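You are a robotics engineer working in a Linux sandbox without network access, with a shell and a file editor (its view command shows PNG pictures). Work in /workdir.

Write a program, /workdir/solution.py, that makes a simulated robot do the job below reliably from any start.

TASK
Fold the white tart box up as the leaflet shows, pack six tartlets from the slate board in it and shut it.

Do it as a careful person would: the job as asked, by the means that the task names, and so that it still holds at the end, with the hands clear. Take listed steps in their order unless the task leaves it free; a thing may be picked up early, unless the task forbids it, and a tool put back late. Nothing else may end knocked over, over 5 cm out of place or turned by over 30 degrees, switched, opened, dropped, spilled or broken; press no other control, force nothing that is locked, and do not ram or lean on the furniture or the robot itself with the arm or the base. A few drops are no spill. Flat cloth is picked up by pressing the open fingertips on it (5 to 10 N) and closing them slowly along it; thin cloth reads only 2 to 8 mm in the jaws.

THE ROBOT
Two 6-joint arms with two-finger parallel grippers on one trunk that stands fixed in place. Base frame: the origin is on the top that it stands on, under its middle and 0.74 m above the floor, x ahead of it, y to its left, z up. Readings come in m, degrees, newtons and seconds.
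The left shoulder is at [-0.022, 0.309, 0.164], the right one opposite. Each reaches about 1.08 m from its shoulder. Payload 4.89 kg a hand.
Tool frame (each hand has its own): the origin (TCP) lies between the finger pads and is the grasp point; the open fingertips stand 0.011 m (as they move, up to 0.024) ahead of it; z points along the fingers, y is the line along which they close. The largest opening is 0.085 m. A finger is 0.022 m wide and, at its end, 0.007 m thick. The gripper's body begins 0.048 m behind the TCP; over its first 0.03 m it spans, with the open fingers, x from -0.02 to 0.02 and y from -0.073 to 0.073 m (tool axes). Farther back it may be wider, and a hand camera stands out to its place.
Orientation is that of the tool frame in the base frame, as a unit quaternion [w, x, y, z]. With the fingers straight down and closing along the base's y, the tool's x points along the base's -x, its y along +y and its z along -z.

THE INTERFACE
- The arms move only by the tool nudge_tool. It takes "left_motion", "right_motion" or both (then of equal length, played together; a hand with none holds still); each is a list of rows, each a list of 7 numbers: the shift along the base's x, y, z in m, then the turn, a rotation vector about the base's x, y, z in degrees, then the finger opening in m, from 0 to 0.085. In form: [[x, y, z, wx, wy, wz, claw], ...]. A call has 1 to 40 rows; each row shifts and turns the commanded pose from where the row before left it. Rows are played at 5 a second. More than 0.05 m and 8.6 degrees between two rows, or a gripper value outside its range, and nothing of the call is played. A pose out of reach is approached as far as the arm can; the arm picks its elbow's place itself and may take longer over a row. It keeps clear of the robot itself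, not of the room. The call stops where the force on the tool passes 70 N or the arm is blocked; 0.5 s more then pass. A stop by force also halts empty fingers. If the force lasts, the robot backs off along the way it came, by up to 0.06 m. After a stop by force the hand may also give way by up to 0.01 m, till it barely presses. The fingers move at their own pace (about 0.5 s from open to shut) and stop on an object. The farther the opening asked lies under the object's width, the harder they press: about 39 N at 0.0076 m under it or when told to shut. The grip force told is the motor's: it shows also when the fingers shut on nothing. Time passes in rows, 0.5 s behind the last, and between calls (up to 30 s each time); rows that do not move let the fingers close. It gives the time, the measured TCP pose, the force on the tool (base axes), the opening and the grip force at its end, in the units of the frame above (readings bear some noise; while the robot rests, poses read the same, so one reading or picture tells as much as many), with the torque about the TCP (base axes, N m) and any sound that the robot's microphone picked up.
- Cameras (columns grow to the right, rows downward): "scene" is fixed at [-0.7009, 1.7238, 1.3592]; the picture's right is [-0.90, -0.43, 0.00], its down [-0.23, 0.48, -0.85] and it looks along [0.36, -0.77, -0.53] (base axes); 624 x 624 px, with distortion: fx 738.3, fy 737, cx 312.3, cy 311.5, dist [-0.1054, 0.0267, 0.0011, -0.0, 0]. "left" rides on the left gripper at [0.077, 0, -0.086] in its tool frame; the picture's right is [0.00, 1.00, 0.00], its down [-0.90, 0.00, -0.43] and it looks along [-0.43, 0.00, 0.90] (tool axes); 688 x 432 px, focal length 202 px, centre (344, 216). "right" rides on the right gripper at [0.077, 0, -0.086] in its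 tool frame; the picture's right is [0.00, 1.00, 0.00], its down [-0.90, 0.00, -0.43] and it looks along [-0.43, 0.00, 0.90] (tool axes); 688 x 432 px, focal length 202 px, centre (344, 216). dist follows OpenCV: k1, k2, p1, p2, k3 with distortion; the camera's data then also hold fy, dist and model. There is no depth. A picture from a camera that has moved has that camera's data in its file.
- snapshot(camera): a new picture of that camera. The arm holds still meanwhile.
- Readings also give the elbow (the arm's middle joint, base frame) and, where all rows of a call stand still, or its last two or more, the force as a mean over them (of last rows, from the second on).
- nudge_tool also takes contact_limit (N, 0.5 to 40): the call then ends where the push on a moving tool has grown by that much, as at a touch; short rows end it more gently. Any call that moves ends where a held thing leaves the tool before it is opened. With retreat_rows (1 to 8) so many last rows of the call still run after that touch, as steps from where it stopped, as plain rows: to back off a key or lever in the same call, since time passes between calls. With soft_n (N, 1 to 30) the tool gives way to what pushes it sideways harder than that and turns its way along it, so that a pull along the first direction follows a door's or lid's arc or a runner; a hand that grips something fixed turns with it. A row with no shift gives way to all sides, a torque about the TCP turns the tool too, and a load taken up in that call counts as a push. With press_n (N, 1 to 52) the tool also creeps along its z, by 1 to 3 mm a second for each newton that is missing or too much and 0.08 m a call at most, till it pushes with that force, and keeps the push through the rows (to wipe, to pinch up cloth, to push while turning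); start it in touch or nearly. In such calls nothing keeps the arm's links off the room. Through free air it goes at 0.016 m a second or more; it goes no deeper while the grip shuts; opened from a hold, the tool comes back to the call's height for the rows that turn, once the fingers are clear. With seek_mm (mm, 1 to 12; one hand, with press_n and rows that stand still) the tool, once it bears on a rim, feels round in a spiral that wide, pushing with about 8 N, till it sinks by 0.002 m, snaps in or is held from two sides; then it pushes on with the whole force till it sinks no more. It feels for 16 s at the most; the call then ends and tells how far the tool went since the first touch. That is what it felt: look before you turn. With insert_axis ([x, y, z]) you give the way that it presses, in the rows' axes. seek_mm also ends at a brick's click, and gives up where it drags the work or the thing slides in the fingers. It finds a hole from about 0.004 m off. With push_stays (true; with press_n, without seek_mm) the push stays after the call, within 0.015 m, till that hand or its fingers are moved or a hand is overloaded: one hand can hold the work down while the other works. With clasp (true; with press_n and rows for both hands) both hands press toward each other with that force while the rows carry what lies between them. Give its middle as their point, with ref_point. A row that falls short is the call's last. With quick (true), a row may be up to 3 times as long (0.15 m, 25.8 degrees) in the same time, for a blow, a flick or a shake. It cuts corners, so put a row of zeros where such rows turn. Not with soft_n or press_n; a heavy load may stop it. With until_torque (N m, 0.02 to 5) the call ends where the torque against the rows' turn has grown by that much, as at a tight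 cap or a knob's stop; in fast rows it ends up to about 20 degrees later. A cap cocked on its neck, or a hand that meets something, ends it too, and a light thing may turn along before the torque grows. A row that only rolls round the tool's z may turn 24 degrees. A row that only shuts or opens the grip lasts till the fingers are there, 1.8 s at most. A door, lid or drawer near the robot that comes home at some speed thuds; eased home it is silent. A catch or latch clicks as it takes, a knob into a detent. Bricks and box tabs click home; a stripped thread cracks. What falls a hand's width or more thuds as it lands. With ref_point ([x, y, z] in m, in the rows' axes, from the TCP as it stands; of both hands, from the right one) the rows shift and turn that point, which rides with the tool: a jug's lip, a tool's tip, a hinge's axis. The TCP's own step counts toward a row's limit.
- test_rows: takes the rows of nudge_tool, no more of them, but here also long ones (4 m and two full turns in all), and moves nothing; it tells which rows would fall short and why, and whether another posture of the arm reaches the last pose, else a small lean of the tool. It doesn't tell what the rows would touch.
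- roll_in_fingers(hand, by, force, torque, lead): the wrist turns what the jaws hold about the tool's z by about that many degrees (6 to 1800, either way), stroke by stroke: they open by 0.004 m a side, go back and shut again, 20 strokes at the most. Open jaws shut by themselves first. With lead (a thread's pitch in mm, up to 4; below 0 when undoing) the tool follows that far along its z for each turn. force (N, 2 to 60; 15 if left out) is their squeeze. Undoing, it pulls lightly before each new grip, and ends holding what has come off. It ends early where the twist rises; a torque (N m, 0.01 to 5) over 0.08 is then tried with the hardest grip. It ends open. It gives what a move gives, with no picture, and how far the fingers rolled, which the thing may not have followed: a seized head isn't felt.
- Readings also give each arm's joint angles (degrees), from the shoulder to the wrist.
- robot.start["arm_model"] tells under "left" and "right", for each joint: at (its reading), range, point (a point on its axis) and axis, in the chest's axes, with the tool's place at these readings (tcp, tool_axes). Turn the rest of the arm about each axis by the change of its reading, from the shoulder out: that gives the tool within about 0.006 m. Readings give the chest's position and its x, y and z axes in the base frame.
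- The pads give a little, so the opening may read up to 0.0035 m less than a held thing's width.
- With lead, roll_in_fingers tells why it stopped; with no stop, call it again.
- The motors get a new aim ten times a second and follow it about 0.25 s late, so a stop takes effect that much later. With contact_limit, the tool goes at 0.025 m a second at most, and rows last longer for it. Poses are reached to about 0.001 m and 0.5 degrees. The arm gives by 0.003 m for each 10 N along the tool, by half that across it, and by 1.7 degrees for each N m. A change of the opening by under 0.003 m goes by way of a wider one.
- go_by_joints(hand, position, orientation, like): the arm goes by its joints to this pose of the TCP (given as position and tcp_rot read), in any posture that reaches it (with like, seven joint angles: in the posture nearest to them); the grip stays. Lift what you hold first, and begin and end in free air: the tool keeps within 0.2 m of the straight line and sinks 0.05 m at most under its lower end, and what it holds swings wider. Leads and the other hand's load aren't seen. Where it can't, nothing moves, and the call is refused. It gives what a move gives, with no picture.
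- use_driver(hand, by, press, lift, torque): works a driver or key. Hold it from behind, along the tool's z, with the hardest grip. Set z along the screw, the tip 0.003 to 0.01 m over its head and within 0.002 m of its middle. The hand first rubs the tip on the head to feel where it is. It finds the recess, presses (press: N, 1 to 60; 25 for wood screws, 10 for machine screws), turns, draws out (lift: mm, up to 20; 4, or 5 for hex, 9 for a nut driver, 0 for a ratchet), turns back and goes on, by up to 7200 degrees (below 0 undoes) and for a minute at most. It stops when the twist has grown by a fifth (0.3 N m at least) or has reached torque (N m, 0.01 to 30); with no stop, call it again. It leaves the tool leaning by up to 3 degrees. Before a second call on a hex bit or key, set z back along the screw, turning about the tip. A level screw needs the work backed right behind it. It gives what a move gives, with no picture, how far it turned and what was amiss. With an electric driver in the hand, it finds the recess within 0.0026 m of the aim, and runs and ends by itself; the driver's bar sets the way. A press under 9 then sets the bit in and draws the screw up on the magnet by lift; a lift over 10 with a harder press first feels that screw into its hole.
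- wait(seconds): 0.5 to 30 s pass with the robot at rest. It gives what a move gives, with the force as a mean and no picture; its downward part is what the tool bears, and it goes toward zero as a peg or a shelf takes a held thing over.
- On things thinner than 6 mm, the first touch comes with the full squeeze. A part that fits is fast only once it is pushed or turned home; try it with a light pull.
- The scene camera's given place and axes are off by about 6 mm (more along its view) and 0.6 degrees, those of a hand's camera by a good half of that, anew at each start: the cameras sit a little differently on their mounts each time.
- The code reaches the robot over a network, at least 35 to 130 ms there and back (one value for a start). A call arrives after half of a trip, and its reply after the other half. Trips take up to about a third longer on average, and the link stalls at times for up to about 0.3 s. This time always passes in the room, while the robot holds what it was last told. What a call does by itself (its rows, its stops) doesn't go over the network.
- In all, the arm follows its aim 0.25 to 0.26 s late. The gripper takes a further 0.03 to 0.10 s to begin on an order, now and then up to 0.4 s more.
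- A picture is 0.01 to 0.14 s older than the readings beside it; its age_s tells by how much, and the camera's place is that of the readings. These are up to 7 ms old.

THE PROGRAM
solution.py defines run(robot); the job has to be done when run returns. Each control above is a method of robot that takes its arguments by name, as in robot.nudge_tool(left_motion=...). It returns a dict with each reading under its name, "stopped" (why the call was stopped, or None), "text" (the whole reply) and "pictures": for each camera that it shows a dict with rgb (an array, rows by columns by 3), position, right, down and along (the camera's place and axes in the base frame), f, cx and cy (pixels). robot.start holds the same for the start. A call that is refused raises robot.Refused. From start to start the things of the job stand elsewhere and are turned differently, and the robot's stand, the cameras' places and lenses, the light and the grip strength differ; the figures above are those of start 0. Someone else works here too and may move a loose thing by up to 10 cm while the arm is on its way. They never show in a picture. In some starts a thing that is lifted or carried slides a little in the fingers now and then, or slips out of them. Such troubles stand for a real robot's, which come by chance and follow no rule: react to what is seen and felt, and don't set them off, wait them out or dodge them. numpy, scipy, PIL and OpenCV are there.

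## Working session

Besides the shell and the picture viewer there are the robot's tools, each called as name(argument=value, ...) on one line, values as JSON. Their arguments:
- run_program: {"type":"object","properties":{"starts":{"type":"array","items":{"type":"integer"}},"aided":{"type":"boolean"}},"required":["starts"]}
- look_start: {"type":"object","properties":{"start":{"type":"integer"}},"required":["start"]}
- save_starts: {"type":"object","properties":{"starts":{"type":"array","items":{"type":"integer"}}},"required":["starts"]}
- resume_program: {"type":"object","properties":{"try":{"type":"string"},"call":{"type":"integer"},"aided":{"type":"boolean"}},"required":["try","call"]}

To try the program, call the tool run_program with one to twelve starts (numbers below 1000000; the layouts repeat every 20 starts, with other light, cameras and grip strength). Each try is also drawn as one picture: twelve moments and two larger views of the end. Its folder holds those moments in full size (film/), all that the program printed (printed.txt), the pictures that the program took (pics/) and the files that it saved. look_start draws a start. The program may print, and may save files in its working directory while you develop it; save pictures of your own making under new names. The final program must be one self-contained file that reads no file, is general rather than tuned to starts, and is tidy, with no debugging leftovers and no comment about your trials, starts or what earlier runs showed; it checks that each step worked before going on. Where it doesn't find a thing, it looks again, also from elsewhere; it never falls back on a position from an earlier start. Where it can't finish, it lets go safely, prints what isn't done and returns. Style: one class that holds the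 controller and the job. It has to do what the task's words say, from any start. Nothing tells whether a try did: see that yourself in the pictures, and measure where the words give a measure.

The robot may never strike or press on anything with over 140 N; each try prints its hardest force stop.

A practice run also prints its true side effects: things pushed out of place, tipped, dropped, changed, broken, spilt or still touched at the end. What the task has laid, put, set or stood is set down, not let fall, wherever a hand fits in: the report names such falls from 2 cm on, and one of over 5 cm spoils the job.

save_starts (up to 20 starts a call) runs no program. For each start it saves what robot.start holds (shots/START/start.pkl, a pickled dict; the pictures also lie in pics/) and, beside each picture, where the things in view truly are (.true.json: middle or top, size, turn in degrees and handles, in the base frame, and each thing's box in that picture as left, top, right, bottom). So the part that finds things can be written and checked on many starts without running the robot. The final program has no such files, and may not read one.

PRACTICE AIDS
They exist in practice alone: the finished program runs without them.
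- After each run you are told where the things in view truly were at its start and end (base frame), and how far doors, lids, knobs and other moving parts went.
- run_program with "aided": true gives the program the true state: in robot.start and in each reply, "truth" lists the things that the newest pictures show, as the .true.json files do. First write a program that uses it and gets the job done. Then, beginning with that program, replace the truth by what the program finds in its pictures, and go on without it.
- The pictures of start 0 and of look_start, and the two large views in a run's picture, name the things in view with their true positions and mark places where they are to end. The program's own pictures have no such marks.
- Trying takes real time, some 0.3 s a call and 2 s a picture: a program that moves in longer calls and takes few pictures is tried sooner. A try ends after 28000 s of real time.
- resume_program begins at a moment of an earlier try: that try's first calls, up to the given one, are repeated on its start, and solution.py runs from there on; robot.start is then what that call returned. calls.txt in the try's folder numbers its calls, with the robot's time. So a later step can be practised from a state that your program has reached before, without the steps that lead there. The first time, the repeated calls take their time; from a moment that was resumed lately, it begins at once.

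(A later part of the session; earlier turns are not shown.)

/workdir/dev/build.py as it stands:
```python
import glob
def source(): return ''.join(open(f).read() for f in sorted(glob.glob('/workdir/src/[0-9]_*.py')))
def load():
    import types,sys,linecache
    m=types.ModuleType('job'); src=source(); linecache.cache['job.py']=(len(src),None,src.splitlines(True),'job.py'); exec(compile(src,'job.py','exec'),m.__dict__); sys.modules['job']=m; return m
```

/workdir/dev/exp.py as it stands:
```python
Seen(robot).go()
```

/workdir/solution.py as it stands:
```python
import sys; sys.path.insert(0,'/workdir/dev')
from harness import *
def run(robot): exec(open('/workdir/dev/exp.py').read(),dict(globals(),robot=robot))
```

```bash
cd /workdir; cat src/5_job.py; cat dev/harness.py; ls runs | tail -20
```

```text
    # ----- The job -----

    def survey(self):
        """Finds the blank from above, if need be from more than one place."""
        for x, y in ((290, 190), (230, 150), (360, 230)):
            self.play({hand: [np.array([*self.aim[hand][:2], 370, 0, 0, 0, 0])] for hand in HANDS})
            self.play({NEAR: [np.array([x, y, 360, 0, 0, -90, 0.0])], FAR: [np.array([x, -y, 360, 0, 0, 90, 0.0])]}, rest=1)
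            if self.find_blank(self.look()):
                break
        else:
            raise RuntimeError("the blank is not to be seen")
        self.play({NEAR: [NEAR_PARK], FAR: [np.array([170, 130, 250, 0, 0, 90, 0.0])]}, rest=1)
        self.locate(reach=25)

    def learn_cameras(self):
        """Looks at the flat blank from three sides with each hand, to learn how the cameras sit."""
        self.drag_blank(8)
        views = []
        for hand, places in ((FAR, ((150, 120, 190, 90), (150, 140, 220, 0), (110, 130, 220, 180))),
                             (NEAR, ((200, 150, 200, -90), (110, 140, 220, -180), (150, 150, 220, 0)))):
            if hand == NEAR:
                self.travel(FAR, np.array([200, -120, 220, 0, 0, 90, 0.0]))
            for x, y, z, roll in places:
                self.move(hand, np.array([x, y, z, 0, 0, roll, 0.0]), rest=2)
                views.append(self.view(hand))
        self.travel(NEAR, np.array([240, 190, 200, 0, 0, 0, 0.0]))
        mounts = self.mounts
        box, _, support = self.fit(views, self.box, self.folds, (10, 7, 5, 3, 2, 2), mounts_free=True)
        self.box, self.mounts = (box, self.mounts) if support > 500 else (self.box, mounts)
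        self.check(support > 500, "the pictures of the blank do not agree")

    def let_go(self, *hands):
        """Sets down a tartlet that is held, opens the fingers and draws the hands back and up."""
        for hand in hands:
            if self.holds_tartlet(hand):
                self.move(hand, self.shifted(hand, dz=20 - self.aim[hand][2]), step=5, contact_limit=4)
            if self.opening(hand) > 1.5:
                self.grip(hand, min(self.opening(hand) + 32, 85))
            leaning = np.hypot(*self.aim[hand][3:5]) > 25
            back = self.shifted(hand, *(-60 * leaning * attitude(self.aim[hand])[:, 2]))
            self.move(hand, back, raised(back, max(150 - back[2], 0)), step=15)

    def start_over(self, *folds):
        """Lets go, finds the box again, if need be from more than one place, and measures the named folds."""
        self.let_go(FAR, NEAR)
        if self.aim[FAR][1] > self.aim[NEAR][1] + 100:
            self.travel(FAR, np.array([380, 140, 300, 0, 0, 0, 0.0]), 300)
            self.travel(FAR, np.array([330, -120, 300, 0, 0, 90, 0.0]), 300)
        for x, y, z, roll in ((170, 130, 250, 90), (190, 60, 220, 0), (150, 110, 200, 180)):
            self.travel(NEAR, NEAR_PARK, 260)
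            self.travel(FAR, np.array([x, y, z, 0, 0, roll, 0.0]))
            box, _, support = self.spot(self.look(), 25)
            if support > 60:
                break
        else:
            raise RuntimeError("the box is not to be seen")
        self.box = box
        if folds:
            self.look_from_above()
            self.confirm({name: self.folds[name] for name in folds}, 180)

    def steps(self):
        """Each step of the job, with what makes ready for another go at it."""
        return [
            ("finding the blank", self.survey, None),
            ("placing the blank", self.learn_cameras, self.start_over),
            ("folding up the first side", partial(self.fold_side, 1), partial(self.start_over, "right side")),
            ("folding up the second side", partial(self.fold_side, -1), partial(self.start_over, "left side")),
            ("folding in the ears", self.fold_ears, partial(self.start_over, *EARS)),
            ("rolling the front wall", self.fold_front, partial(self.start_over, "front", "inner")),
            ("raising the back wall and lid", self.raise_lid, self.start_over),
            ("folding in the wings", self.fold_wings, None),
            ("folding in the flap", self.fold_flap, None),
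            ("packing the tartlets", self.pack, partial(self.let_go, FAR)),
            ("shutting the box", self.shut, None),
        ]

    def attempt(self, name, step, make_ready):
        """Has up to three goes at a step. Tells whether one of them worked."""
        for go in range(3 if make_ready else 1):
            try:
                if go:
                    make_ready()
                step()
                return True
            except (RuntimeError, self.robot.Refused) as trouble:
                print(f"Trouble in {name}: {trouble}.")
        return False

    def work(self):
        steps = self.steps()
        while steps and self.attempt(*steps[0]):
            del steps[0]
        if steps:
            for hand in (FAR, NEAR):
                self.attempt("letting go", partial(self.let_go, hand), None)
            print("Not done: " + ", ".join(name for name, *_ in steps) + ".")
        else:
            print("The box is folded, packed with six tartlets and shut.")


def run(robot):
    TartBoxJob(robot).work()

import sys; sys.path.insert(0,'/workdir/dev')
import build,pickle,inspect,traceback,time,numpy as np
from lib import SHORT
job=build.load(); NEAR,FAR=job.NEAR,job.FAR; spin=job.spin
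SH={'FW':'front','WT':'top','IW':'inner','BW':'back','LID':'lid','FL':'flap','RS':'right side','LS':'left side','RF':'right front ear','LF':'left front ear','RB':'right back ear','LB':'left back ear','RW':'right wing','LW':'left wing'}
PIV={'RS':(106.5,0),'LS':(-106.5,0),'FW':(0,-81.5),'BW':(0,81.5)}
def r1(x): return np.round(x,1).tolist()
class Logged(job.TartBoxJob):
    """Logs every call against the truth."""
    def __init__(s,robot):
        super().__init__(robot); s.n=0; s.out=open('calls.log','w',buffering=1); s.truth=robot.start.get('truth',[]); s.shots=[]; s.last={}; s.tbox=None; s.marks={}
    def say(s,*a): print(*a,file=s.out)
    def parts(s):
        o={}
        for t in s.truth:
            if 'now' in t:
                k=SHORT.get(t['name'][15:],t['name'])
                if s.mirrored and k in('RS','LS','RF','LF','RB','LB','LW','RW'): k={'R':'L','L':'R'}[k[0]]+k[1]
                o[k]=t
        return o
    def truebox(s):
        b=[t for t in s.truth if t['name']=='white tart box']
        if not b: return None
        b=b[0]; c=np.array(b['centre'][:2])*1000*s.mirror[:2]; yaw=(360-b['yaw'])%360-180 if s.mirrored else b['yaw']
        P=s.parts(); A=[(0,0)];Bq=[c]
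        for k,v in PIV.items():
            if k in P: A.append(v);Bq.append(np.array(P[k]['pivot'][:2])*1000*s.mirror[:2])
        A=np.array([spin(a,yaw) for a in A]);Bq=np.array(Bq); a=A-A.mean(0);q=Bq-Bq.mean(0)
        d=np.degrees((a[:,0]*q[:,1]-a[:,1]*q[:,0]).sum()/((a*a).sum()+50**2)); s.tilt=b['tilt']
        return np.array([*(Bq.mean(0)-spin(A.mean(0),d)),yaw+d])
    def changes(s):
        out=[]
        for k,t in s.parts().items():
            if abs(t['now']-s.last.get(k,0))>=1.5: out.append(f"{k}={t['now']:.0f}"); s.last[k]=t['now']
        b=s.truebox()
        if b is not None and (s.tbox is None or np.abs(b-s.tbox).max()>0.9): out.append(f'box{r1(b)}'+(f't{s.tilt}' if s.tilt else '')); s.tbox=b
        return ' '.join(out)
    def where(s):
        fr=[f for f in inspect.stack(0) if f.filename=='job.py' and f.function not in('look','locate','confirm','find_tartlets','move','play','<lambda>','send','<listcomp>','run','work')]
        return '<'.join(f.function for f in fr[:2])+(f':{fr[0].lineno}' if fr else '')
    def send(s,poses,options):
        h0=len(s.heard); super().send(poses,options); s.n+=1; s.truth=s.reply.get('truth',[]); txt=''
        for h,part in poses.items():
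            p=s.measured(h); tip=p[:3]+job.attitude(p)@job.tip_offset(p[6],0); miss=np.linalg.norm(p[:3]-part[-1][:3])
            txt+=f" {h[0]}{np.round([*spin(tip[:2]-s.box[:2],-s.box[2]),tip[2]]).astype(int).tolist()} F{np.round(s.force(h)).astype(int).tolist()} w{p[6]:.1f}"+(f' miss{miss:.0f}' if miss>4 else '')
        st=s.reply['stopped']; ex=[l[:150] for l in s.reply['text'].split('\n') if l and not l.startswith(('left','right','time_s','chest','head pan','stopped in','stops so'))]
        s.say(s.n,s.where(),txt.replace(', ',','),s.changes(),('!! '+st[17:90]) if st else '',*ex)
    def settle(s,h):
        m=s.miss(h); t=s.reply['time_s']; n=s.n; super().settle(h); s.n+=1
        if s.n>n+1 or s.reply['time_s']==t or s.miss(h)>1 or s.reply['time_s']>t+2.5 or s.reply['stopped']: s.say(s.n,s.where(),f'SETTLE {m:.1f}->{s.miss(h):.1f} dt{s.reply["time_s"]-t:.1f}',s.reply['stopped'])
    def shot(s,hand,kind):
        r=s.robot.snapshot(camera=s.arm[hand]); s.n+=1; s.truth=r.get('truth',[]); pic=r['pictures'][s.arm[hand]]
        s.shots.append(dict(n=s.n,kind=kind,where=s.where(),hand=hand,arm=s.arm[hand],mirrored=s.mirrored,cam={k:v for k,v in pic.items() if k!='rgb'},box=s.box.copy(),folds=dict(s.folds),tbox=s.truebox(),tilt=getattr(s,'tilt',0),
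            tfolds={SH[k]:t['now'] for k,t in s.parts().items()},tarts=s.truetarts(),poses={h:s.measured(h) for h in(NEAR,FAR)},joints={h:s.reading(h,'joint angles') for h in(NEAR,FAR)}))
        return r
    def scene(s):
        r=s.robot.snapshot(camera='scene'); s.n+=1; s.truth=r['truth']; s.say('   scene',s.changes(),{k:r1(1000*t['centre'][2]) for k,t in s.parts().items() if k in('LW','RW','FL')})
    def truetarts(s): return [np.array(t['centre'])*1000*s.mirror for t in s.truth if t['name']=='tartlet']
    def mark(s,name):
        pickle.dump({k:getattr(s,k) for k in s.KEEP if hasattr(s,k)},open(f'state_{s.n}.pkl','wb')); s.say(f'== {name} (from call {s.n}, {s.reply["time_s"]} s)')
    KEEP=('aim','box','folds','mounts','tints','mirrored','n','last','spare')
    def restore(s,path):
        d=pickle.load(open(path,'rb')); s.face(d['mirrored']); s.__dict__.update(d)
    def steps(s):
        def wrap(i,name,f):
            def g():
                s.mark(f'{i} {name}')
                try: f()
                except Exception: s.say('TROUBLE',''.join(traceback.format_exc().splitlines(True)[-9:])); print('call',s.n,end=' '); raise
            return g
        return [(n,wrap(i,n,f),r and wrap(i,'again',r)) for i,(n,f,r) in enumerate(super().steps()) if s.span[0]<=i<=s.span[1]]
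    def go(s,first=0,last=99):
        t0=time.time(); s.span=first,last
        try: s.work()
        except Exception as e: s.say(traceback.format_exc()); print('CRASH',repr(e))
        pickle.dump(s.shots,open('shots.pkl','wb')); print(round(time.time()-t0),'s real')
class Seen(Logged):
    """Uses its own eyes; the truth is only logged."""
    def view(s,hand):
        fr=[f.function for f in inspect.stack(0)[1:5]]
        kind='tartlets' if 'find_tartlets' in fr else 'calibrate' if 'learn_cameras' in fr[:1] else 'locate'
        return s.develop(s.arm[hand],s.shot(hand,kind)['pictures'][s.arm[hand]])
    def err(s,box):
        b=[x['tbox'] for x in s.shots[-2:] if x['tbox'] is not None]
        return r1(box-np.mean(b,0)) if b else None
    def spot(s,views,reach=10):
        r=super().spot(views,reach); s.say('   spot',r1(r[0]),'moved',r1(r[0]-s.box),'err',s.err(r[0]),'support',round(r[2])); return r
    def confirm(s,expected,leeway):
        try: super().confirm(expected,leeway)
        finally:
            tf={}
            for x in s.shots[-2:]: tf.update(x['tfolds'])
            s.say('   confirm',{k:(r1(s.folds[k]),tf.get(k)) for k in expected},s.err(s.box))
    def find_tartlets(s):
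        F=super().find_tartlets(); T=np.array(s.truetarts())
        if len(T): s.say('   tartlets',len(T),[(np.round(f).astype(int).tolist(),round(np.linalg.norm(T[:,:2]-f[:2],axis=1).min())) for f in F])
        return F
078_start203
078_start205
078_start207
078_start209
078_start212
078_start214
078_start216
078_start219
079_start205
080_start205
081_start205
082_start205
083_start200
083_start202
083_start204
083_start215
083_start223
083_start227
083_start229
083_start234
```

```bash
cd /workdir; cp solution.py dev/wrapper_solution.py; cd dev; python -c "import build; open('/workdir/solution.py','w').write(build.source())"; cd ..; python -m pyflakes solution.py 2>&1 | head; wc solution.py; ls runs/083_start223 runs/083_start223/film; cat dev/lg.sh dev/last.sh; awk '{ if (length($0)>130) c++ } END {print c}' solution.py
```

```text
python3.13: No module named pyflakes
 1242  8074 67107 solution.py
runs/083_start223:
calls.log
calls.txt
film
film.png
pics
printed.txt
shots.pkl
solution.py
state_0.pkl
state_118.pkl
state_215.pkl
state_310.pkl
state_338.pkl
state_363.pkl
state_369.pkl
state_43.pkl
state_512.pkl
state_7.pkl
state_71.pkl

runs/083_start223/film:
00_0s.png
01_38s.png
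02_76s.png
03_101s.png
04_153s.png
05_222s.png
06_312s.png
07_439s.png
08_607s.png
09_712s.png
10_833s.png
11_954s.png
#!/bin/bash
# lg.sh run from to width
awk "/$2/{f=1} f{print} f&&/${3:-TROUBLE}/{exit}" /workdir/runs/$1/calls.log | sed 's/!! *(.*held thing left.*/!!left/; s/!! *(.*changed by as much.*/!!touch/; s/<[a-z_]*:[0-9]*//; s/:[0-9]* / /' | cut -c1-${4:-150}
#!/bin/bash
cd /workdir; tail -n +${1:-1} $(ls -d runs/* | tail -1)/calls.log | sed 's/!! (.*held thing left.*/!!left/; s/<[a-z_]*:[0-9]*//' | cut -c1-${2:-130}
4
```

View /workdir/runs/083_start223/film.png

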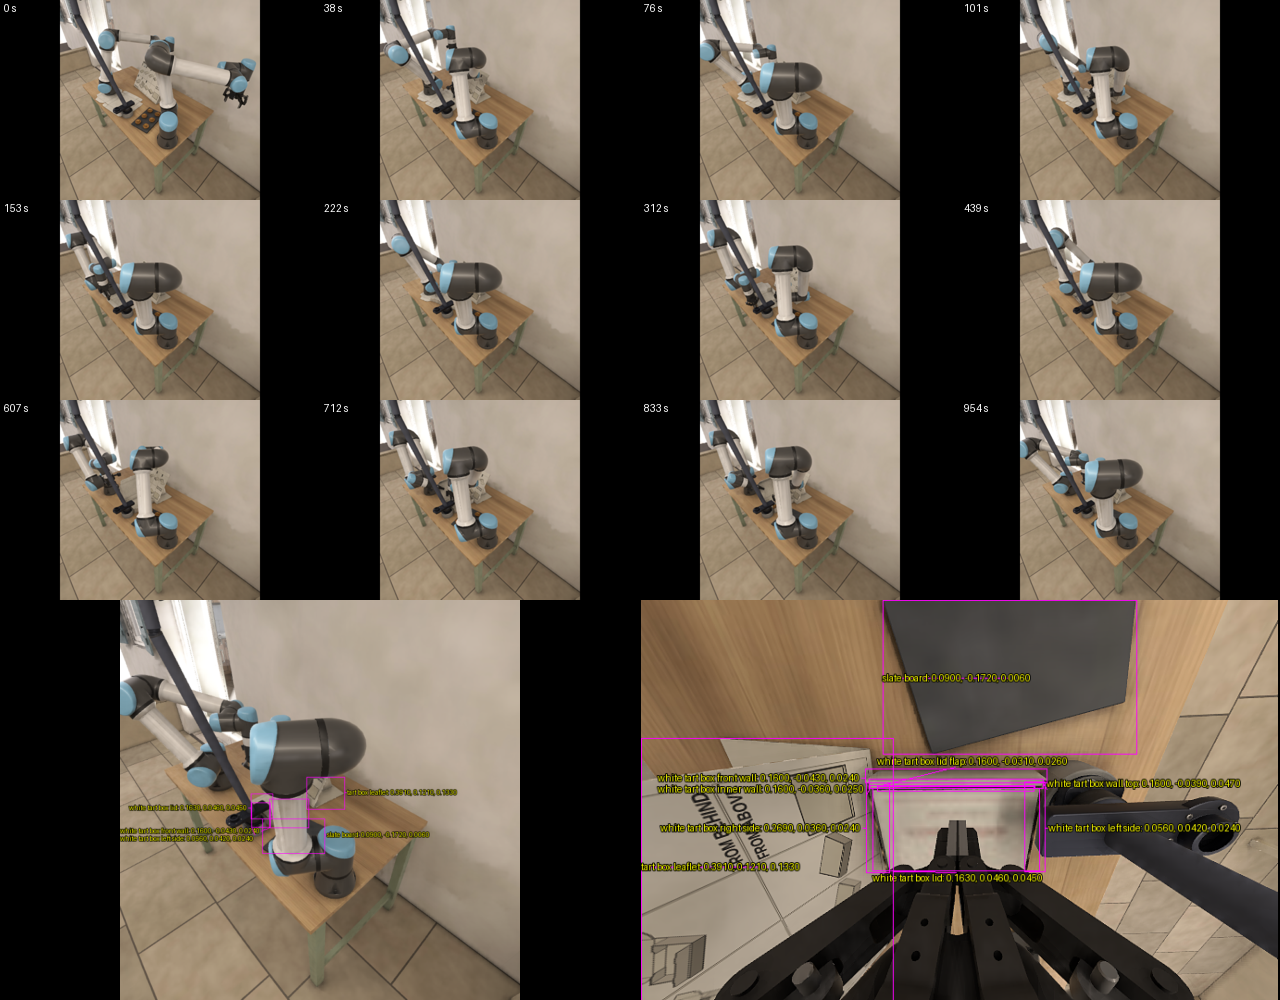

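run_program(starts=[305,306,308,310,311,313,317,318], aided=false)

```text
start 305: the program ran to its end; ended at 1041 s after 618 calls; force stops 0; side effects: none; picture: runs/084_start305/film.png
truly, at the start (base frame, m): white tart box middle [0.198, -0.152, 0.002], turned -148.0 degrees; tartlet middle [0.135, 0.16, 0.021], turned 17.0 degrees; white tart box inside top [0.199, -0.153, 0.003], turned -148.0 degrees; tartlet middle [0.244, 0.183, 0.021], turned 64.0 degrees; tartlet middle [0.179, 0.227, 0.021], turned -30.0 degrees; tartlet middle [0.2, 0.117, 0.021], turned 111.0 degrees; white tart box left side middle [0.307, -0.083, 0.002], turned to 0.0 degrees (shut 90.0, open 0.0); white tart box left front ear middle [0.25, 0.008, 0.002], turned to -0.0 degrees (shut 90.0, open 0.0); white tart box left back ear middle [0.363, -0.17, 0.002], turned to 0.0 degrees (shut 90.0, open 0.0); white tart box left lid wing middle [0.409, -0.262, 0.002], turned to 0.0 degrees (shut 90.0, open 0.0); slate board middle [0.157, 0.194, 0.006], turned -124.0 degrees
truly, at the end (base frame, m): white tart box wall top middle [0.165, 0.036, 0.047], turned to 84.8 degrees (shut 90.0, open 0.0); white tart box back wall middle [0.169, -0.125, 0.024], turned to 87.2 degrees (shut 90.0, open 0.0); white tart box lid flap middle [0.165, 0.028, 0.029], turned to 86.9 degrees (shut 90.0, open 0.0); white tart box inner wall middle [0.165, 0.033, 0.025], turned to 94.2 degrees (shut 90.0, open 0.0); white tart box front wall middle [0.164, 0.04, 0.024], turned to 89.4 degrees (shut 90.0, open 0.0); white tart box lid middle [0.167, -0.049, 0.047], turned to 92.6 degrees (shut 90.0, open 0.0); white tart box right side middle [0.06, -0.045, 0.024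], turned to 89.3 degrees (shut 90.0, open 0.0); white tart box left lid wing middle [0.266, -0.044, 0.03], turned to 97.6 degrees (shut 90.0, open 0.0); white tart box left side middle [0.273, -0.039, 0.024], turned to 89.3 degrees (shut 90.0, open 0.0); slate board middle [0.157, 0.194, 0.006], turned -124.0 degrees; tart box leaflet middle [-0.183, -0.086, 0.133], turned 90.0 degrees
truly, parts that move: white tart box left side turns from 90 (shut) to 0 (open) degrees: 0 at the start, 0 to 139.5 on the way, 89.3 at the end; white tart box left front ear turns from 90 (shut) to 0 (open) degrees: -0 at the start, -10.5 to 161.7 on the way, 89.6 at the end; white tart box left back ear turns from 90 (shut) to 0 (open) degrees: 0 at the start, -10.5 to 155.6 on the way, 89.8 at the end; white tart box left lid wing turns from 90 (shut) to 0 (open) degrees: 0 at the start, -0.5 to 172 on the way, 97.6 at the end; white tart box back wall turns from 90 (shut) to 0 (open) degrees: -0 at the start, -1 to 90.5 on the way, 87.2 at the end; white tart box lid turns from 90 (shut) to 0 (open) degrees: -0 at the start, -3 to 93.5 on the way, 92.6 at the end; white tart box right back ear turns from 90 (shut) to 0 (open) degrees: 0 at the start, -15 to 155.1 on the way, 89.3 at the end; white tart box front wall turns from 90 (shut) to 0 (open) degrees: -0 at the start, -0.1 to 90.8 on the way, 89.4 at the end
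Trouble in rolling the front wall: the box is not to be seen.
The box is folded, packed with six tartlets and shut.

start 306: the program ran to its end; ended at 730 s after 412 calls; force stops 0; side effects: none; picture: runs/084_start306/film.png
truly, at the start (base frame, m): white tart box middle [0.124, 0.158, 0.002], turned 8.0 degrees; tartlet middle [0.179, -0.181, 0.021], turned -167.0 degrees; white tart box inside top [0.124, 0.16, 0.003], turned 8.0 degrees; tartlet middle [0.266, -0.251, 0.021], turned 146.0 degrees; tartlet middle [0.187, -0.259, 0.021], turned 99.0 degrees; tartlet middle [0.274, -0.328, 0.021], turned 52.0 degrees; tartlet middle [0.194, -0.336, 0.021], turned 5.0 degrees; tartlet middle [0.259, -0.173, 0.021], turned -120.0 degrees; tart box leaflet middle [0.448, 0.161, 0.133], turned -71.0 degrees; white tart box right front ear middle [0.266, 0.069, 0.002], turned to -0.0 degrees (shut 90.0, open 0.0); white tart box inner wall middle [0.144, 0.004, 0.002], turned to 0.0 degrees (shut 90.0, open 0.0); white tart box wall top middle [0.141, 0.029, 0.002], turned to -0.0 degrees (shut 90.0, open 0.0); slate board middle [0.227, -0.255, 0.006], turned 5.0 degrees; white tart box right side middle [0.252, 0.175, 0.002], turned to 0.0 degrees (shut 90.0, open 0.0); white tart box front wall middle [0.138, 0.055, 0.002], turned to -0.0 degrees (shut 90.0, open 0.0)
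truly, at the end (base frame, m): white tart box middle [0.136, 0.196, 0.002], turned 3.0 degrees; tartlet middle [0.179, -0.181, 0.021], turned -167.0 degrees; white tart box inside top [0.136, 0.197, 0.003], turned 3.0 degrees; tartlet middle [0.187, -0.259, 0.021], turned 99.0 degrees; tartlet middle [0.259, -0.173, 0.021], turned -120.0 degrees; white tart box inner wall middle [0.142, 0.107, 0.049], turned to 71.6 degrees (shut 90.0, open 0.0); white tart box right back ear middle [0.215, 0.281, 0.026], turned to 83.9 degrees (shut 90.0, open 0.0); white tart box right side middle [0.245, 0.202, 0.024], turned to 84.0 degrees (shut 90.0, open 0.0); white tart box wall top middle [0.143, 0.085, 0.039], turned to 41.7 degrees (shut 90.0, open 0.0); white tart box left front ear middle [0.061, 0.11, 0.027], turned to 84.2 degrees (shut 90.0, open 0.0); white tart box front wall middle [0.142, 0.1, 0.019], turned to 49.7 degrees (shut 90.0, open 0.0); white tart box left side middle [0.028, 0.189, 0.024], turned to 84.3 degrees (shut 90.0, open 0.0); white tart box right front ear middle [0.222, 0.12, 0.027], turned to 84.3 degrees (shut 90.0, open 0.0); white tart box back wall middle [0.13, 0.3, 0.002], turned to 0.1 degrees (shut 90.0, open 0.0); white tart box left back ear middle [0.048, 0.272, 0.026], turned to 83.9 degrees (shut 90.0, open 0.0); white tart box right lid wing middle [0.243, 0.409, 0.002], turned to 1.0 degrees (shut 90.0, open 0.0)
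truly, parts that move: white tart box right front ear turns from 90 (shut) to 0 (open) degrees: -0 at the start, -17.5 to 161.6 on the way, 84.3 at the end; white tart box inner wall turns from 90 (shut) to 0 (open) degrees: 0 at the start, -0.2 to 123.4 on the way, 71.6 at the end; white tart box wall top turns from 90 (shut) to 0 (open) degrees: -0 at the start, -0 to 73.4 on the way, 41.7 at the end; white tart box right side turns from 90 (shut) to 0 (open) degrees: 0 at the start, 0 to 142.3 on the way, 84 at the end; white tart box front wall turns from 90 (shut) to 0 (open) degrees: -0 at the start, -0.1 to 91.1 on the way, 49.7 at the end; white tart box right back ear turns from 90 (shut) to 0 (open) degrees: 0 at the start, -17.4 to 156.1 on the way, 83.9 at the end; white tart box back wall turns from 90 (shut) to 0 (open) degrees: -0 at the start, -1 to 0.4 on the way, 0.1 at the end; white tart box right lid wing turns from 90 (shut) to 0 (open) degrees: 0 at the start, 0 to 1.2 on the way, 1 at the end
Trouble in rolling the front wall: the tabs do not click.
Trouble in rolling the front wall: the inner wall does not go down.
Trouble in rolling the front wall: the inner wall does not go down.
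Not done: rolling the front wall, raising the back wall and lid, folding in the wings, folding in the flap, packing the tartlets, shutting the box.

start 308: the program ran to its end; ended at 1004 s after 560 calls; force stops 0; side effects: none; picture: runs/084_start308/film.png
truly, at the start (base frame, m): white tart box middle [0.148, 0.172, 0.002], turned -8.0 degrees; tartlet middle [0.225, -0.194, 0.021], turned 162.0 degrees; white tart box inside top [0.148, 0.174, 0.003], turned -8.0 degrees; tartlet middle [0.197, -0.122, 0.021], turned -104.0 degrees; tartlet middle [0.151, -0.224, 0.021], turned 115.0 degrees; tartlet middle [0.254, -0.267, 0.021], turned 68.0 degrees; tartlet middle [0.122, -0.151, 0.021], turned -151.0 degrees; tart box leaflet middle [0.424, 0.191, 0.133], turned -96.0 degrees; white tart box right front ear middle [0.26, 0.048, 0.002], turned to -0.0 degrees (shut 90.0, open 0.0); white tart box right side middle [0.275, 0.154, 0.002], turned to 0.0 degrees (shut 90.0, open 0.0); slate board middle [0.188, -0.209, 0.006], turned 21.0 degrees
truly, at the end (base frame, m): white tart box wall top middle [0.169, -0.038, 0.047], turned to 84.2 degrees (shut 90.0, open 0.0); white tart box back wall middle [0.172, 0.123, 0.024], turned to 87.2 degrees (shut 90.0, open 0.0); white tart box lid flap middle [0.169, -0.029, 0.029], turned to 87.0 degrees (shut 90.0, open 0.0); white tart box inner wall middle [0.169, -0.034, 0.025], turned to 94.9 degrees (shut 90.0, open 0.0); white tart box front wall middle [0.168, -0.041, 0.024], turned to 89.4 degrees (shut 90.0, open 0.0); white tart box lid middle [0.17, 0.048, 0.047], turned to 92.5 degrees (shut 90.0, open 0.0); white tart box left side middle [0.063, 0.043, 0.024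], turned to 89.1 degrees (shut 90.0, open 0.0); white tart box right side middle [0.277, 0.039, 0.024], turned to 89.1 degrees (shut 90.0, open 0.0); slate board middle [0.188, -0.209, 0.006], turned 21.0 degrees; tart box leaflet middle [0.424, 0.191, 0.133], turned -96.0 degrees
truly, parts that move: white tart box right front ear turns from 90 (shut) to 0 (open) degrees: -0 at the start, -13.8 to 161.8 on the way, 89.6 at the end; white tart box right side turns from 90 (shut) to 0 (open) degrees: 0 at the start, 0 to 141 on the way, 89.1 at the end; white tart box right back ear turns from 90 (shut) to 0 (open) degrees: 0 at the start, -13.8 to 157.1 on the way, 89.3 at the end; white tart box back wall turns from 90 (shut) to 0 (open) degrees: -0 at the start, -17.1 to 90.5 on the way, 87.2 at the end; white tart box right lid wing turns from 90 (shut) to 0 (open) degrees: 0 at the start, -0.4 to 172 on the way, 98.2 at the end; white tart box front wall turns from 90 (shut) to 0 (open) degrees: -0 at the start, -0.1 to 91.3 on the way, 89.4 at the end; white tart box wall top turns from 90 (shut) to 0 (open) degrees: -0 at the start, -0 to 85.6 on the way, 84.2 at the end; white tart box inner wall turns from 90 (shut) to 0 (open) degrees: 0 at the start, -0.2 to 122.1 on the way, 94.9 at the end
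The box is folded, packed with six tartlets and shut.

start 310: the program ran to its end; ended at 37 s after 29 calls; force stops 0; side effects: none; picture: runs/084_start310/film.png
truly, at the start (base frame, m): white tart box middle [0.159, 0.144, 0.002], turned 9.0 degrees; tartlet middle [0.073, -0.162, 0.021], turned 31.0 degrees; tartlet middle [0.179, -0.198, 0.021], turned 172.0 degrees; tartlet middle [0.142, -0.126, 0.021], turned 125.0 degrees; tartlet middle [0.003, -0.198, 0.021], turned -63.0 degrees; tartlet middle [0.109, -0.233, 0.021], turned 78.0 degrees; tartlet middle [0.04, -0.269, 0.021], turned -16.0 degrees; tart box leaflet middle [0.465, 0.204, 0.133], turned -90.0 degrees; white tart box right front ear middle [0.304, 0.06, 0.002], turned to -0.0 degrees (shut 90.0, open 0.0); white tart box right side middle [0.287, 0.165, 0.002], turned to 0.0 degrees (shut 90.0, open 0.0); white tart box inner wall middle [0.185, -0.01, 0.002], turned to 0.0 degrees (shut 90.0, open 0.0); white tart box wall top middle [0.181, 0.015, 0.002], turned to -0.0 degrees (shut 90.0, open 0.0); white tart box front wall middle [0.176, 0.041, 0.002], turned to -0.0 degrees (shut 90.0, open 0.0)
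truly, at the end (base frame, m): white tart box middle [0.117, 0.193, 0.002], turned 7.0 degrees; white tart box inside top [0.117, 0.195, 0.003], turned 7.0 degrees; tartlet middle [0.179, -0.198, 0.021], turned 172.0 degrees; tartlet middle [0.142, -0.126, 0.021], turned 125.0 degrees; white tart box front wall middle [0.13, 0.09, 0.002], turned to 0.1 degrees (shut 90.0, open 0.0); white tart box wall top middle [0.133, 0.064, 0.002], turned to -0.0 degrees (shut 90.0, open 0.0); white tart box inner wall middle [0.137, 0.039, 0.002], turned to -0.0 degrees (shut 90.0, open 0.0); white tart box left side middle [-0.011, 0.177, 0.002], turned to 0.1 degrees (shut 90.0, open 0.0); white tart box back wall middle [0.104, 0.297, 0.002], turned to -0.0 degrees (shut 90.0, open 0.0); white tart box left front ear middle [0.002, 0.071, 0.002], turned to 0.0 degrees (shut 90.0, open 0.0); white tart box right side middle [0.245, 0.209, 0.002], turned to 0.1 degrees (shut 90.0, open 0.0); white tart box right front ear middle [0.258, 0.103, 0.002], turned to 0.1 degrees (shut 90.0, open 0.0); white tart box left back ear middle [-0.024, 0.28, 0.002], turned to 0.1 degrees (shut 90.0, open 0.0); white tart box right back ear middle [0.232, 0.312, 0.002], turned to 0.1 degrees (shut 90.0, open 0.0); white tart box lid middle [0.092, 0.395, 0.002], turned to 0.0 degrees (shut 90.0, open 0.0); white tart box left lid wing middle [-0.027, 0.383, 0.002], turned to 0.1 degrees (shut 90.0, open 0.0)
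truly, parts that move: white tart box right front ear turns from 90 (shut) to 0 (open) degrees: -0 at the start, -0 to 0.1 on the way, 0.1 at the end; white tart box right side turns from 90 (shut) to 0 (open) degrees: 0 at the start, 0 to 0.1 on the way, 0.1 at the end; white tart box inner wall turns from 90 (shut) to 0 (open) degrees: 0 at the start, 0 to 0 on the way, -0 at the end; white tart box wall top turns from 90 (shut) to 0 (open) degrees: -0 at the start, -0 to -0 on the way, -0 at the end; white tart box front wall turns from 90 (shut) to 0 (open) degrees: -0 at the start, -0 to 0.1 on the way, 0.1 at the end; white tart box right back ear turns from 90 (shut) to 0 (open) degrees: 0 at the start, 0 to 0.1 on the way, 0.1 at the end; white tart box back wall turns from 90 (shut) to 0 (open) degrees: -0 at the start, -0 to -0 on the way, -0 at the end; white tart box right lid wing turns from 90 (shut) to 0 (open) degrees: 0 at the start, 0 to 0 on the way, 0 at the end
Trouble in placing the blank: a hand does not reach its place.
Trouble in placing the blank: a hand does not reach its place.
Trouble in placing the blank: a hand does not reach its place.
Not done: placing the blank, folding up the first side, folding up the second side, folding in the ears, rolling the front wall, raising the back wall and lid, folding in the wings, folding in the flap, packing the tartlets, shutting the box.

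start 311: the program ran to its end; ended at 1032 s after 569 calls; force stops 0; side effects: none; picture: runs/084_start311/film.png
truly, at the start (base frame, m): white tart box middle [0.188, 0.133, 0.002], turned 9.0 degrees; tartlet middle [0.163, -0.3, 0.021], turned 33.0 degrees; white tart box inside top [0.188, 0.135, 0.003], turned 9.0 degrees; tartlet middle [0.079, -0.169, 0.021], turned -139.0 degrees; tartlet middle [0.121, -0.235, 0.021], turned 127.0 degrees; tartlet middle [0.23, -0.257, 0.021], turned 80.0 degrees; tartlet middle [0.188, -0.192, 0.021], turned 174.0 degrees; tartlet middle [0.146, -0.126, 0.021], turned -92.0 degrees; tart box leaflet middle [0.506, 0.109, 0.133], turned -94.0 degrees; white tart box right front ear middle [0.332, 0.047, 0.002], turned to -0.0 degrees (shut 90.0, open 0.0); white tart box inner wall middle [0.212, -0.02, 0.002], turned to 0.0 degrees (shut 90.0, open 0.0); white tart box wall top middle [0.208, 0.005, 0.002], turned to -0.0 degrees (shut 90.0, open 0.0); white tart box right side middle [0.316, 0.153, 0.002], turned to 0.0 degrees (shut 90.0, open 0.0); white tart box front wall middle [0.204, 0.03, 0.002], turned to -0.0 degrees (shut 90.0, open 0.0)
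truly, at the end (base frame, m): white tart box inside top [0.16, 0.046, 0.003], turned 0.0 degrees; white tart box wall top middle [0.16, -0.034, 0.047], turned to 84.4 degrees (shut 90.0, open 0.0); white tart box back wall middle [0.161, 0.127, 0.024], turned to 87.2 degrees (shut 90.0, open 0.0); white tart box lid flap middle [0.16, -0.026, 0.029], turned to 86.9 degrees (shut 90.0, open 0.0); white tart box inner wall middle [0.16, -0.03, 0.025], turned to 94.6 degrees (shut 90.0, open 0.0); white tart box front wall middle [0.16, -0.038, 0.024], turned to 89.4 degrees (shut 90.0, open 0.0); white tart box lid middle [0.16, 0.051, 0.047], turned to 92.6 degrees (shut 90.0, open 0.0); white tart box left lid wing middle [0.062, 0.049, 0.03], turned to 103.3 degrees (shut 90.0, open 0.0); white tart box left side middle [0.054, 0.045, 0.024], turned to 90.6 degrees (shut 90.0, open 0.0); white tart box right side middle [0.267, 0.044, 0.024], turned to 89.2 degrees (shut 90.0, open 0.0); slate board middle [0.154, -0.213, 0.006], turned 33.0 degrees; tart box leaflet middle [0.506, 0.109, 0.133], turned -94.0 degrees
truly, parts that move: white tart box right front ear turns from 90 (shut) to 0 (open) degrees: -0 at the start, -13 to 161.1 on the way, 89.6 at the end; white tart box inner wall turns from 90 (shut) to 0 (open) degrees: 0 at the start, -0.2 to 122.8 on the way, 94.6 at the end; white tart box wall top turns from 90 (shut) to 0 (open) degrees: -0 at the start, -0 to 85.9 on the way, 84.4 at the end; white tart box right side turns from 90 (shut) to 0 (open) degrees: 0 at the start, 0 to 140.6 on the way, 89.2 at the end; white tart box front wall turns from 90 (shut) to 0 (open) degrees: -0 at the start, -0.1 to 90.7 on the way, 89.4 at the end; white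 tart box right back ear turns from 90 (shut) to 0 (open) degrees: 0 at the start, -13 to 157.3 on the way, 87.7 at the end; white tart box back wall turns from 90 (shut) to 0 (open) degrees: -0 at the start, -0.8 to 90.5 on the way, 87.2 at the end; white tart box right lid wing turns from 90 (shut) to 0 (open) degrees: 0 at the start, -0.2 to 172 on the way, 97.6 at the end
The box is folded, packed with six tartlets and shut.

start 313: the program ran to its end; ended at 961 s after 562 calls; force stops 0; side effects: none; picture: runs/084_start313/film.png
truly, at the start (base frame, m): white tart box middle [0.066, 0.167, 0.002], turned -11.0 degrees; tartlet middle [0.216, -0.138, 0.021], turned 109.0 degrees; white tart box inside top [0.066, 0.169, 0.003], turned -11.0 degrees; tartlet middle [0.231, -0.216, 0.021], turned 156.0 degrees; tartlet middle [0.155, -0.231, 0.021], turned 62.0 degrees; tartlet middle [0.078, -0.246, 0.021], turned -32.0 degrees; tartlet middle [0.063, -0.167, 0.021], turned -79.0 degrees; tartlet middle [0.14, -0.152, 0.021], turned 15.0 degrees; tart box leaflet middle [0.451, 0.106, 0.133], turned -95.0 degrees
truly, at the end (base frame, m): white tart box wall top middle [0.161, -0.039, 0.047], turned to 89.1 degrees (shut 90.0, open 0.0); white tart box back wall middle [0.166, 0.122, 0.024], turned to 87.3 degrees (shut 90.0, open 0.0); white tart box lid flap middle [0.162, -0.032, 0.027], turned to 84.9 degrees (shut 90.0, open 0.0); white tart box front wall middle [0.161, -0.043, 0.024], turned to 89.4 degrees (shut 90.0, open 0.0); white tart box lid middle [0.164, 0.046, 0.046], turned to 93.3 degrees (shut 90.0, open 0.0); white tart box left side middle [0.058, 0.042, 0.024], turned to 91.0 degrees (shut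 90.0, open 0.0); white tart box right side middle [0.27, 0.036, 0.024], turned to 89.3 degrees (shut 90.0, open 0.0); slate board middle [0.147, -0.192, 0.006], turned -79.0 degrees; tart box leaflet middle [0.451, 0.106, 0.133], turned -95.0 degrees
truly, parts that move: white tart box right back ear turns from 90 (shut) to 0 (open) degrees: 0 at the start, -10.5 to 155.7 on the way, 87.8 at the end; white tart box right side turns from 90 (shut) to 0 (open) degrees: 0 at the start, 0 to 139.5 on the way, 89.3 at the end; white tart box right lid wing turns from 90 (shut) to 0 (open) degrees: 0 at the start, -0.1 to 172 on the way, 98.1 at the end; white tart box right front ear turns from 90 (shut) to 0 (open) degrees: -0 at the start, -10.5 to 161.3 on the way, 89.6 at the end; white tart box back wall turns from 90 (shut) to 0 (open) degrees: -0 at the start, -1 to 90.5 on the way, 87.3 at the end; white tart box lid turns from 90 (shut) to 0 (open) degrees: 0 at the start, -10 to 93.8 on the way, 93.3 at the end; white tart box front wall turns from 90 (shut) to 0 (open) degrees: -0 at the start, -0.1 to 90.8 on the way, 89.4 at the end; white tart box wall top turns from 90 (shut) to 0 (open) degrees: -0 at the start, -0 to 98 on the way, 89.1 at the end
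The box is folded, packed with six tartlets and shut.

start 317: the program ran to its end; ended at 950 s after 544 calls; force stops 0; side effects: none; picture: runs/084_start317/film.png
truly, at the start (base frame, m): white tart box middle [0.075, 0.191, 0.002], turned 6.0 degrees; tartlet middle [0.116, -0.195, 0.021], turned -35.0 degrees; white tart box inside top [0.075, 0.192, 0.003], turned 6.0 degrees; tartlet middle [0.193, -0.184, 0.021], turned 59.0 degrees; tartlet middle [0.182, -0.105, 0.021], turned 12.0 degrees; tartlet middle [0.271, -0.172, 0.021], turned 153.0 degrees; tartlet middle [0.105, -0.116, 0.021], turned -82.0 degrees; tartlet middle [0.259, -0.093, 0.021], turned 106.0 degrees; tart box leaflet middle [0.514, 0.126, 0.133], turned -88.0 degrees; white tart box right front ear middle [0.215, 0.098, 0.002], turned to -0.0 degrees (shut 90.0, open 0.0); white tart box right side middle [0.204, 0.204, 0.002], turned to 0.0 degrees (shut 90.0, open 0.0); slate board middle [0.188, -0.144, 0.006], turned -82.0 degrees
truly, at the end (base frame, m): white tart box middle [0.165, 0.038, 0.002], turned 0.0 degrees; white tart box inside top [0.165, 0.04, 0.003], turned 0.0 degrees; white tart box wall top middle [0.165, -0.04, 0.047], turned to 85.4 degrees (shut 90.0, open 0.0); white tart box back wall middle [0.166, 0.121, 0.024], turned to 87.2 degrees (shut 90.0, open 0.0); white tart box lid flap middle [0.165, -0.032, 0.027], turned to 86.5 degrees (shut 90.0, open 0.0); white tart box inner wall middle [0.165, -0.036, 0.025], turned to 93.7 degrees (shut 90.0, open 0.0); white tart box front wall middle [0.165, -0.043, 0.024], turned to 89.4 degrees (shut 90.0, open 0.0); white tart box lid middle [0.165, 0.045, 0.046], turned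 to 93.0 degrees (shut 90.0, open 0.0); white tart box left side middle [0.058, 0.039, 0.024], turned to 89.3 degrees (shut 90.0, open 0.0); white tart box right side middle [0.272, 0.038, 0.024], turned to 89.3 degrees (shut 90.0, open 0.0); slate board middle [0.187, -0.151, 0.006], turned -83.0 degrees; tart box leaflet middle [0.514, 0.126, 0.133], turned -88.0 degrees
truly, parts that move: white tart box right front ear turns from 90 (shut) to 0 (open) degrees: -0 at the start, -12.7 to 161.6 on the way, 89.6 at the end; white tart box right side turns from 90 (shut) to 0 (open) degrees: 0 at the start, 0 to 140.5 on the way, 89.3 at the end; white tart box front wall turns from 90 (shut) to 0 (open) degrees: -0 at the start, -0.1 to 91.1 on the way, 89.4 at the end; white tart box wall top turns from 90 (shut) to 0 (open) degrees: -0 at the start, -0 to 87.2 on the way, 85.4 at the end; white tart box back wall turns from 90 (shut) to 0 (open) degrees: -0 at the start, -0.8 to 90.5 on the way, 87.2 at the end; white tart box inner wall turns from 90 (shut) to 0 (open) degrees: 0 at the start, -0.1 to 122.3 on the way, 93.7 at the end; white tart box right back ear turns from 90 (shut) to 0 (open) degrees: 0 at the start, -12.7 to 154.7 on the way, 87.8 at the end; white tart box right lid wing turns from 90 (shut) to 0 (open) degrees: 0 at the start, -0.1 to 169.5 on the way, 95.9 at the end
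The box is folded, packed with six tartlets and shut.

start 318: the program ran to its end; ended at 954 s after 547 calls; force stops 0; side effects: none; picture: runs/084_start318/film.png
truly, at the start (base frame, m): white tart box middle [0.103, 0.169, 0.002], turned -9.0 degrees; tartlet middle [0.163, -0.214, 0.021], turned 172.0 degrees; tartlet middle [0.18, -0.136, 0.021], turned -141.0 degrees; tartlet middle [0.087, -0.197, 0.021], turned -94.0 degrees; tartlet middle [0.256, -0.152, 0.021], turned 125.0 degrees; tartlet middle [0.24, -0.23, 0.021], turned 78.0 degrees; tart box leaflet middle [0.512, 0.021, 0.133], turned -93.0 degrees; white tart box right side middle [0.231, 0.15, 0.002], turned to 0.0 degrees (shut 90.0, open 0.0); white tart box right back ear middle [0.246, 0.253, 0.002], turned to 0.0 degrees (shut 90.0, open 0.0)
truly, at the end (base frame, m): white tart box wall top middle [0.162, -0.035, 0.047], turned to 85.5 degrees (shut 90.0, open 0.0); white tart box back wall middle [0.164, 0.127, 0.024], turned to 87.2 degrees (shut 90.0, open 0.0); white tart box lid flap middle [0.162, -0.026, 0.028], turned to 86.8 degrees (shut 90.0, open 0.0); white tart box inner wall middle [0.162, -0.031, 0.025], turned to 93.5 degrees (shut 90.0, open 0.0); white tart box front wall middle [0.161, -0.038, 0.024], turned to 89.4 degrees (shut 90.0, open 0.0); white tart box lid middle [0.163, 0.051, 0.047], turned to 92.7 degrees (shut 90.0, open 0.0); white tart box left side middle [0.056, 0.045, 0.024], turned to 90.5 degrees (shut 90.0, open 0.0); white tart box right side middle [0.269, 0.042, 0.024], turned to 89.2 degrees (shut 90.0, open 0.0); slate board middle [0.172, -0.175, 0.006], turned 78.0 degrees; tart box leaflet middle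 [0.512, 0.021, 0.133], turned -93.0 degrees
truly, parts that move: white tart box right side turns from 90 (shut) to 0 (open) degrees: 0 at the start, 0 to 141.1 on the way, 89.2 at the end; white tart box right back ear turns from 90 (shut) to 0 (open) degrees: 0 at the start, -14 to 157.1 on the way, 89.3 at the end; white tart box right lid wing turns from 90 (shut) to 0 (open) degrees: 0 at the start, -0.1 to 172 on the way, 97.3 at the end; white tart box back wall turns from 90 (shut) to 0 (open) degrees: -0 at the start, -0.7 to 90.5 on the way, 87.2 at the end; white tart box front wall turns from 90 (shut) to 0 (open) degrees: -0 at the start, -0.1 to 90.7 on the way, 89.4 at the end; white tart box lid turns from 90 (shut) to 0 (open) degrees: 0 at the start, -11.5 to 92.9 on the way, 92.7 at the end; white tart box wall top turns from 90 (shut) to 0 (open) degrees: -0 at the start, -0 to 87 on the way, 85.5 at the end; white tart box right front ear turns from 90 (shut) to 0 (open) degrees: -0 at the start, -14 to 161.2 on the way, 89.6 at the end
The box is folded, packed with six tartlets and shut.
```

```bash
cd /workdir; ls runs | tail -8; ls runs/084_start310 runs/084_start310/pics; cut -c1-260 runs/084_start310/calls.txt | tail -22
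```

```text
084_start305
084_start306
084_start308
084_start310
084_start311
084_start313
084_start317
084_start318
runs/084_start310:
calls.txt
film
film.png
pics
printed.txt
solution.py

runs/084_start310/pics:
000_left.json
000_left.png
000_right.json
000_right.png
000_scene.json
000_scene.png
003_left.json
003_left.png
004_right.json
004_right.png
007_left.json
007_left.png
008_right.json
008_right.png
6 9.2 s snapshot
7 9.3 s snapshot
8 13.8 s nudge_tool
9 14.9 s nudge_tool
10 15.7 s go_by_joints
11 17.3 s nudge_tool
12 22.9 s nudge_tool
13 24.0 s nudge_tool
14 24.8 s nudge_tool
15 25.6 s go_by_joints
16 26.5 s nudge_tool
17 27.5 s nudge_tool
18 28.7 s nudge_tool
19 29.5 s go_by_joints
20 30.4 s nudge_tool
21 31.5 s nudge_tool
22 32.4 s nudge_tool
23 33.6 s nudge_tool
24 34.4 s go_by_joints
25 35.4 s nudge_tool
26 36.4 s nudge_tool
27 37.3 s nudge_tool
```

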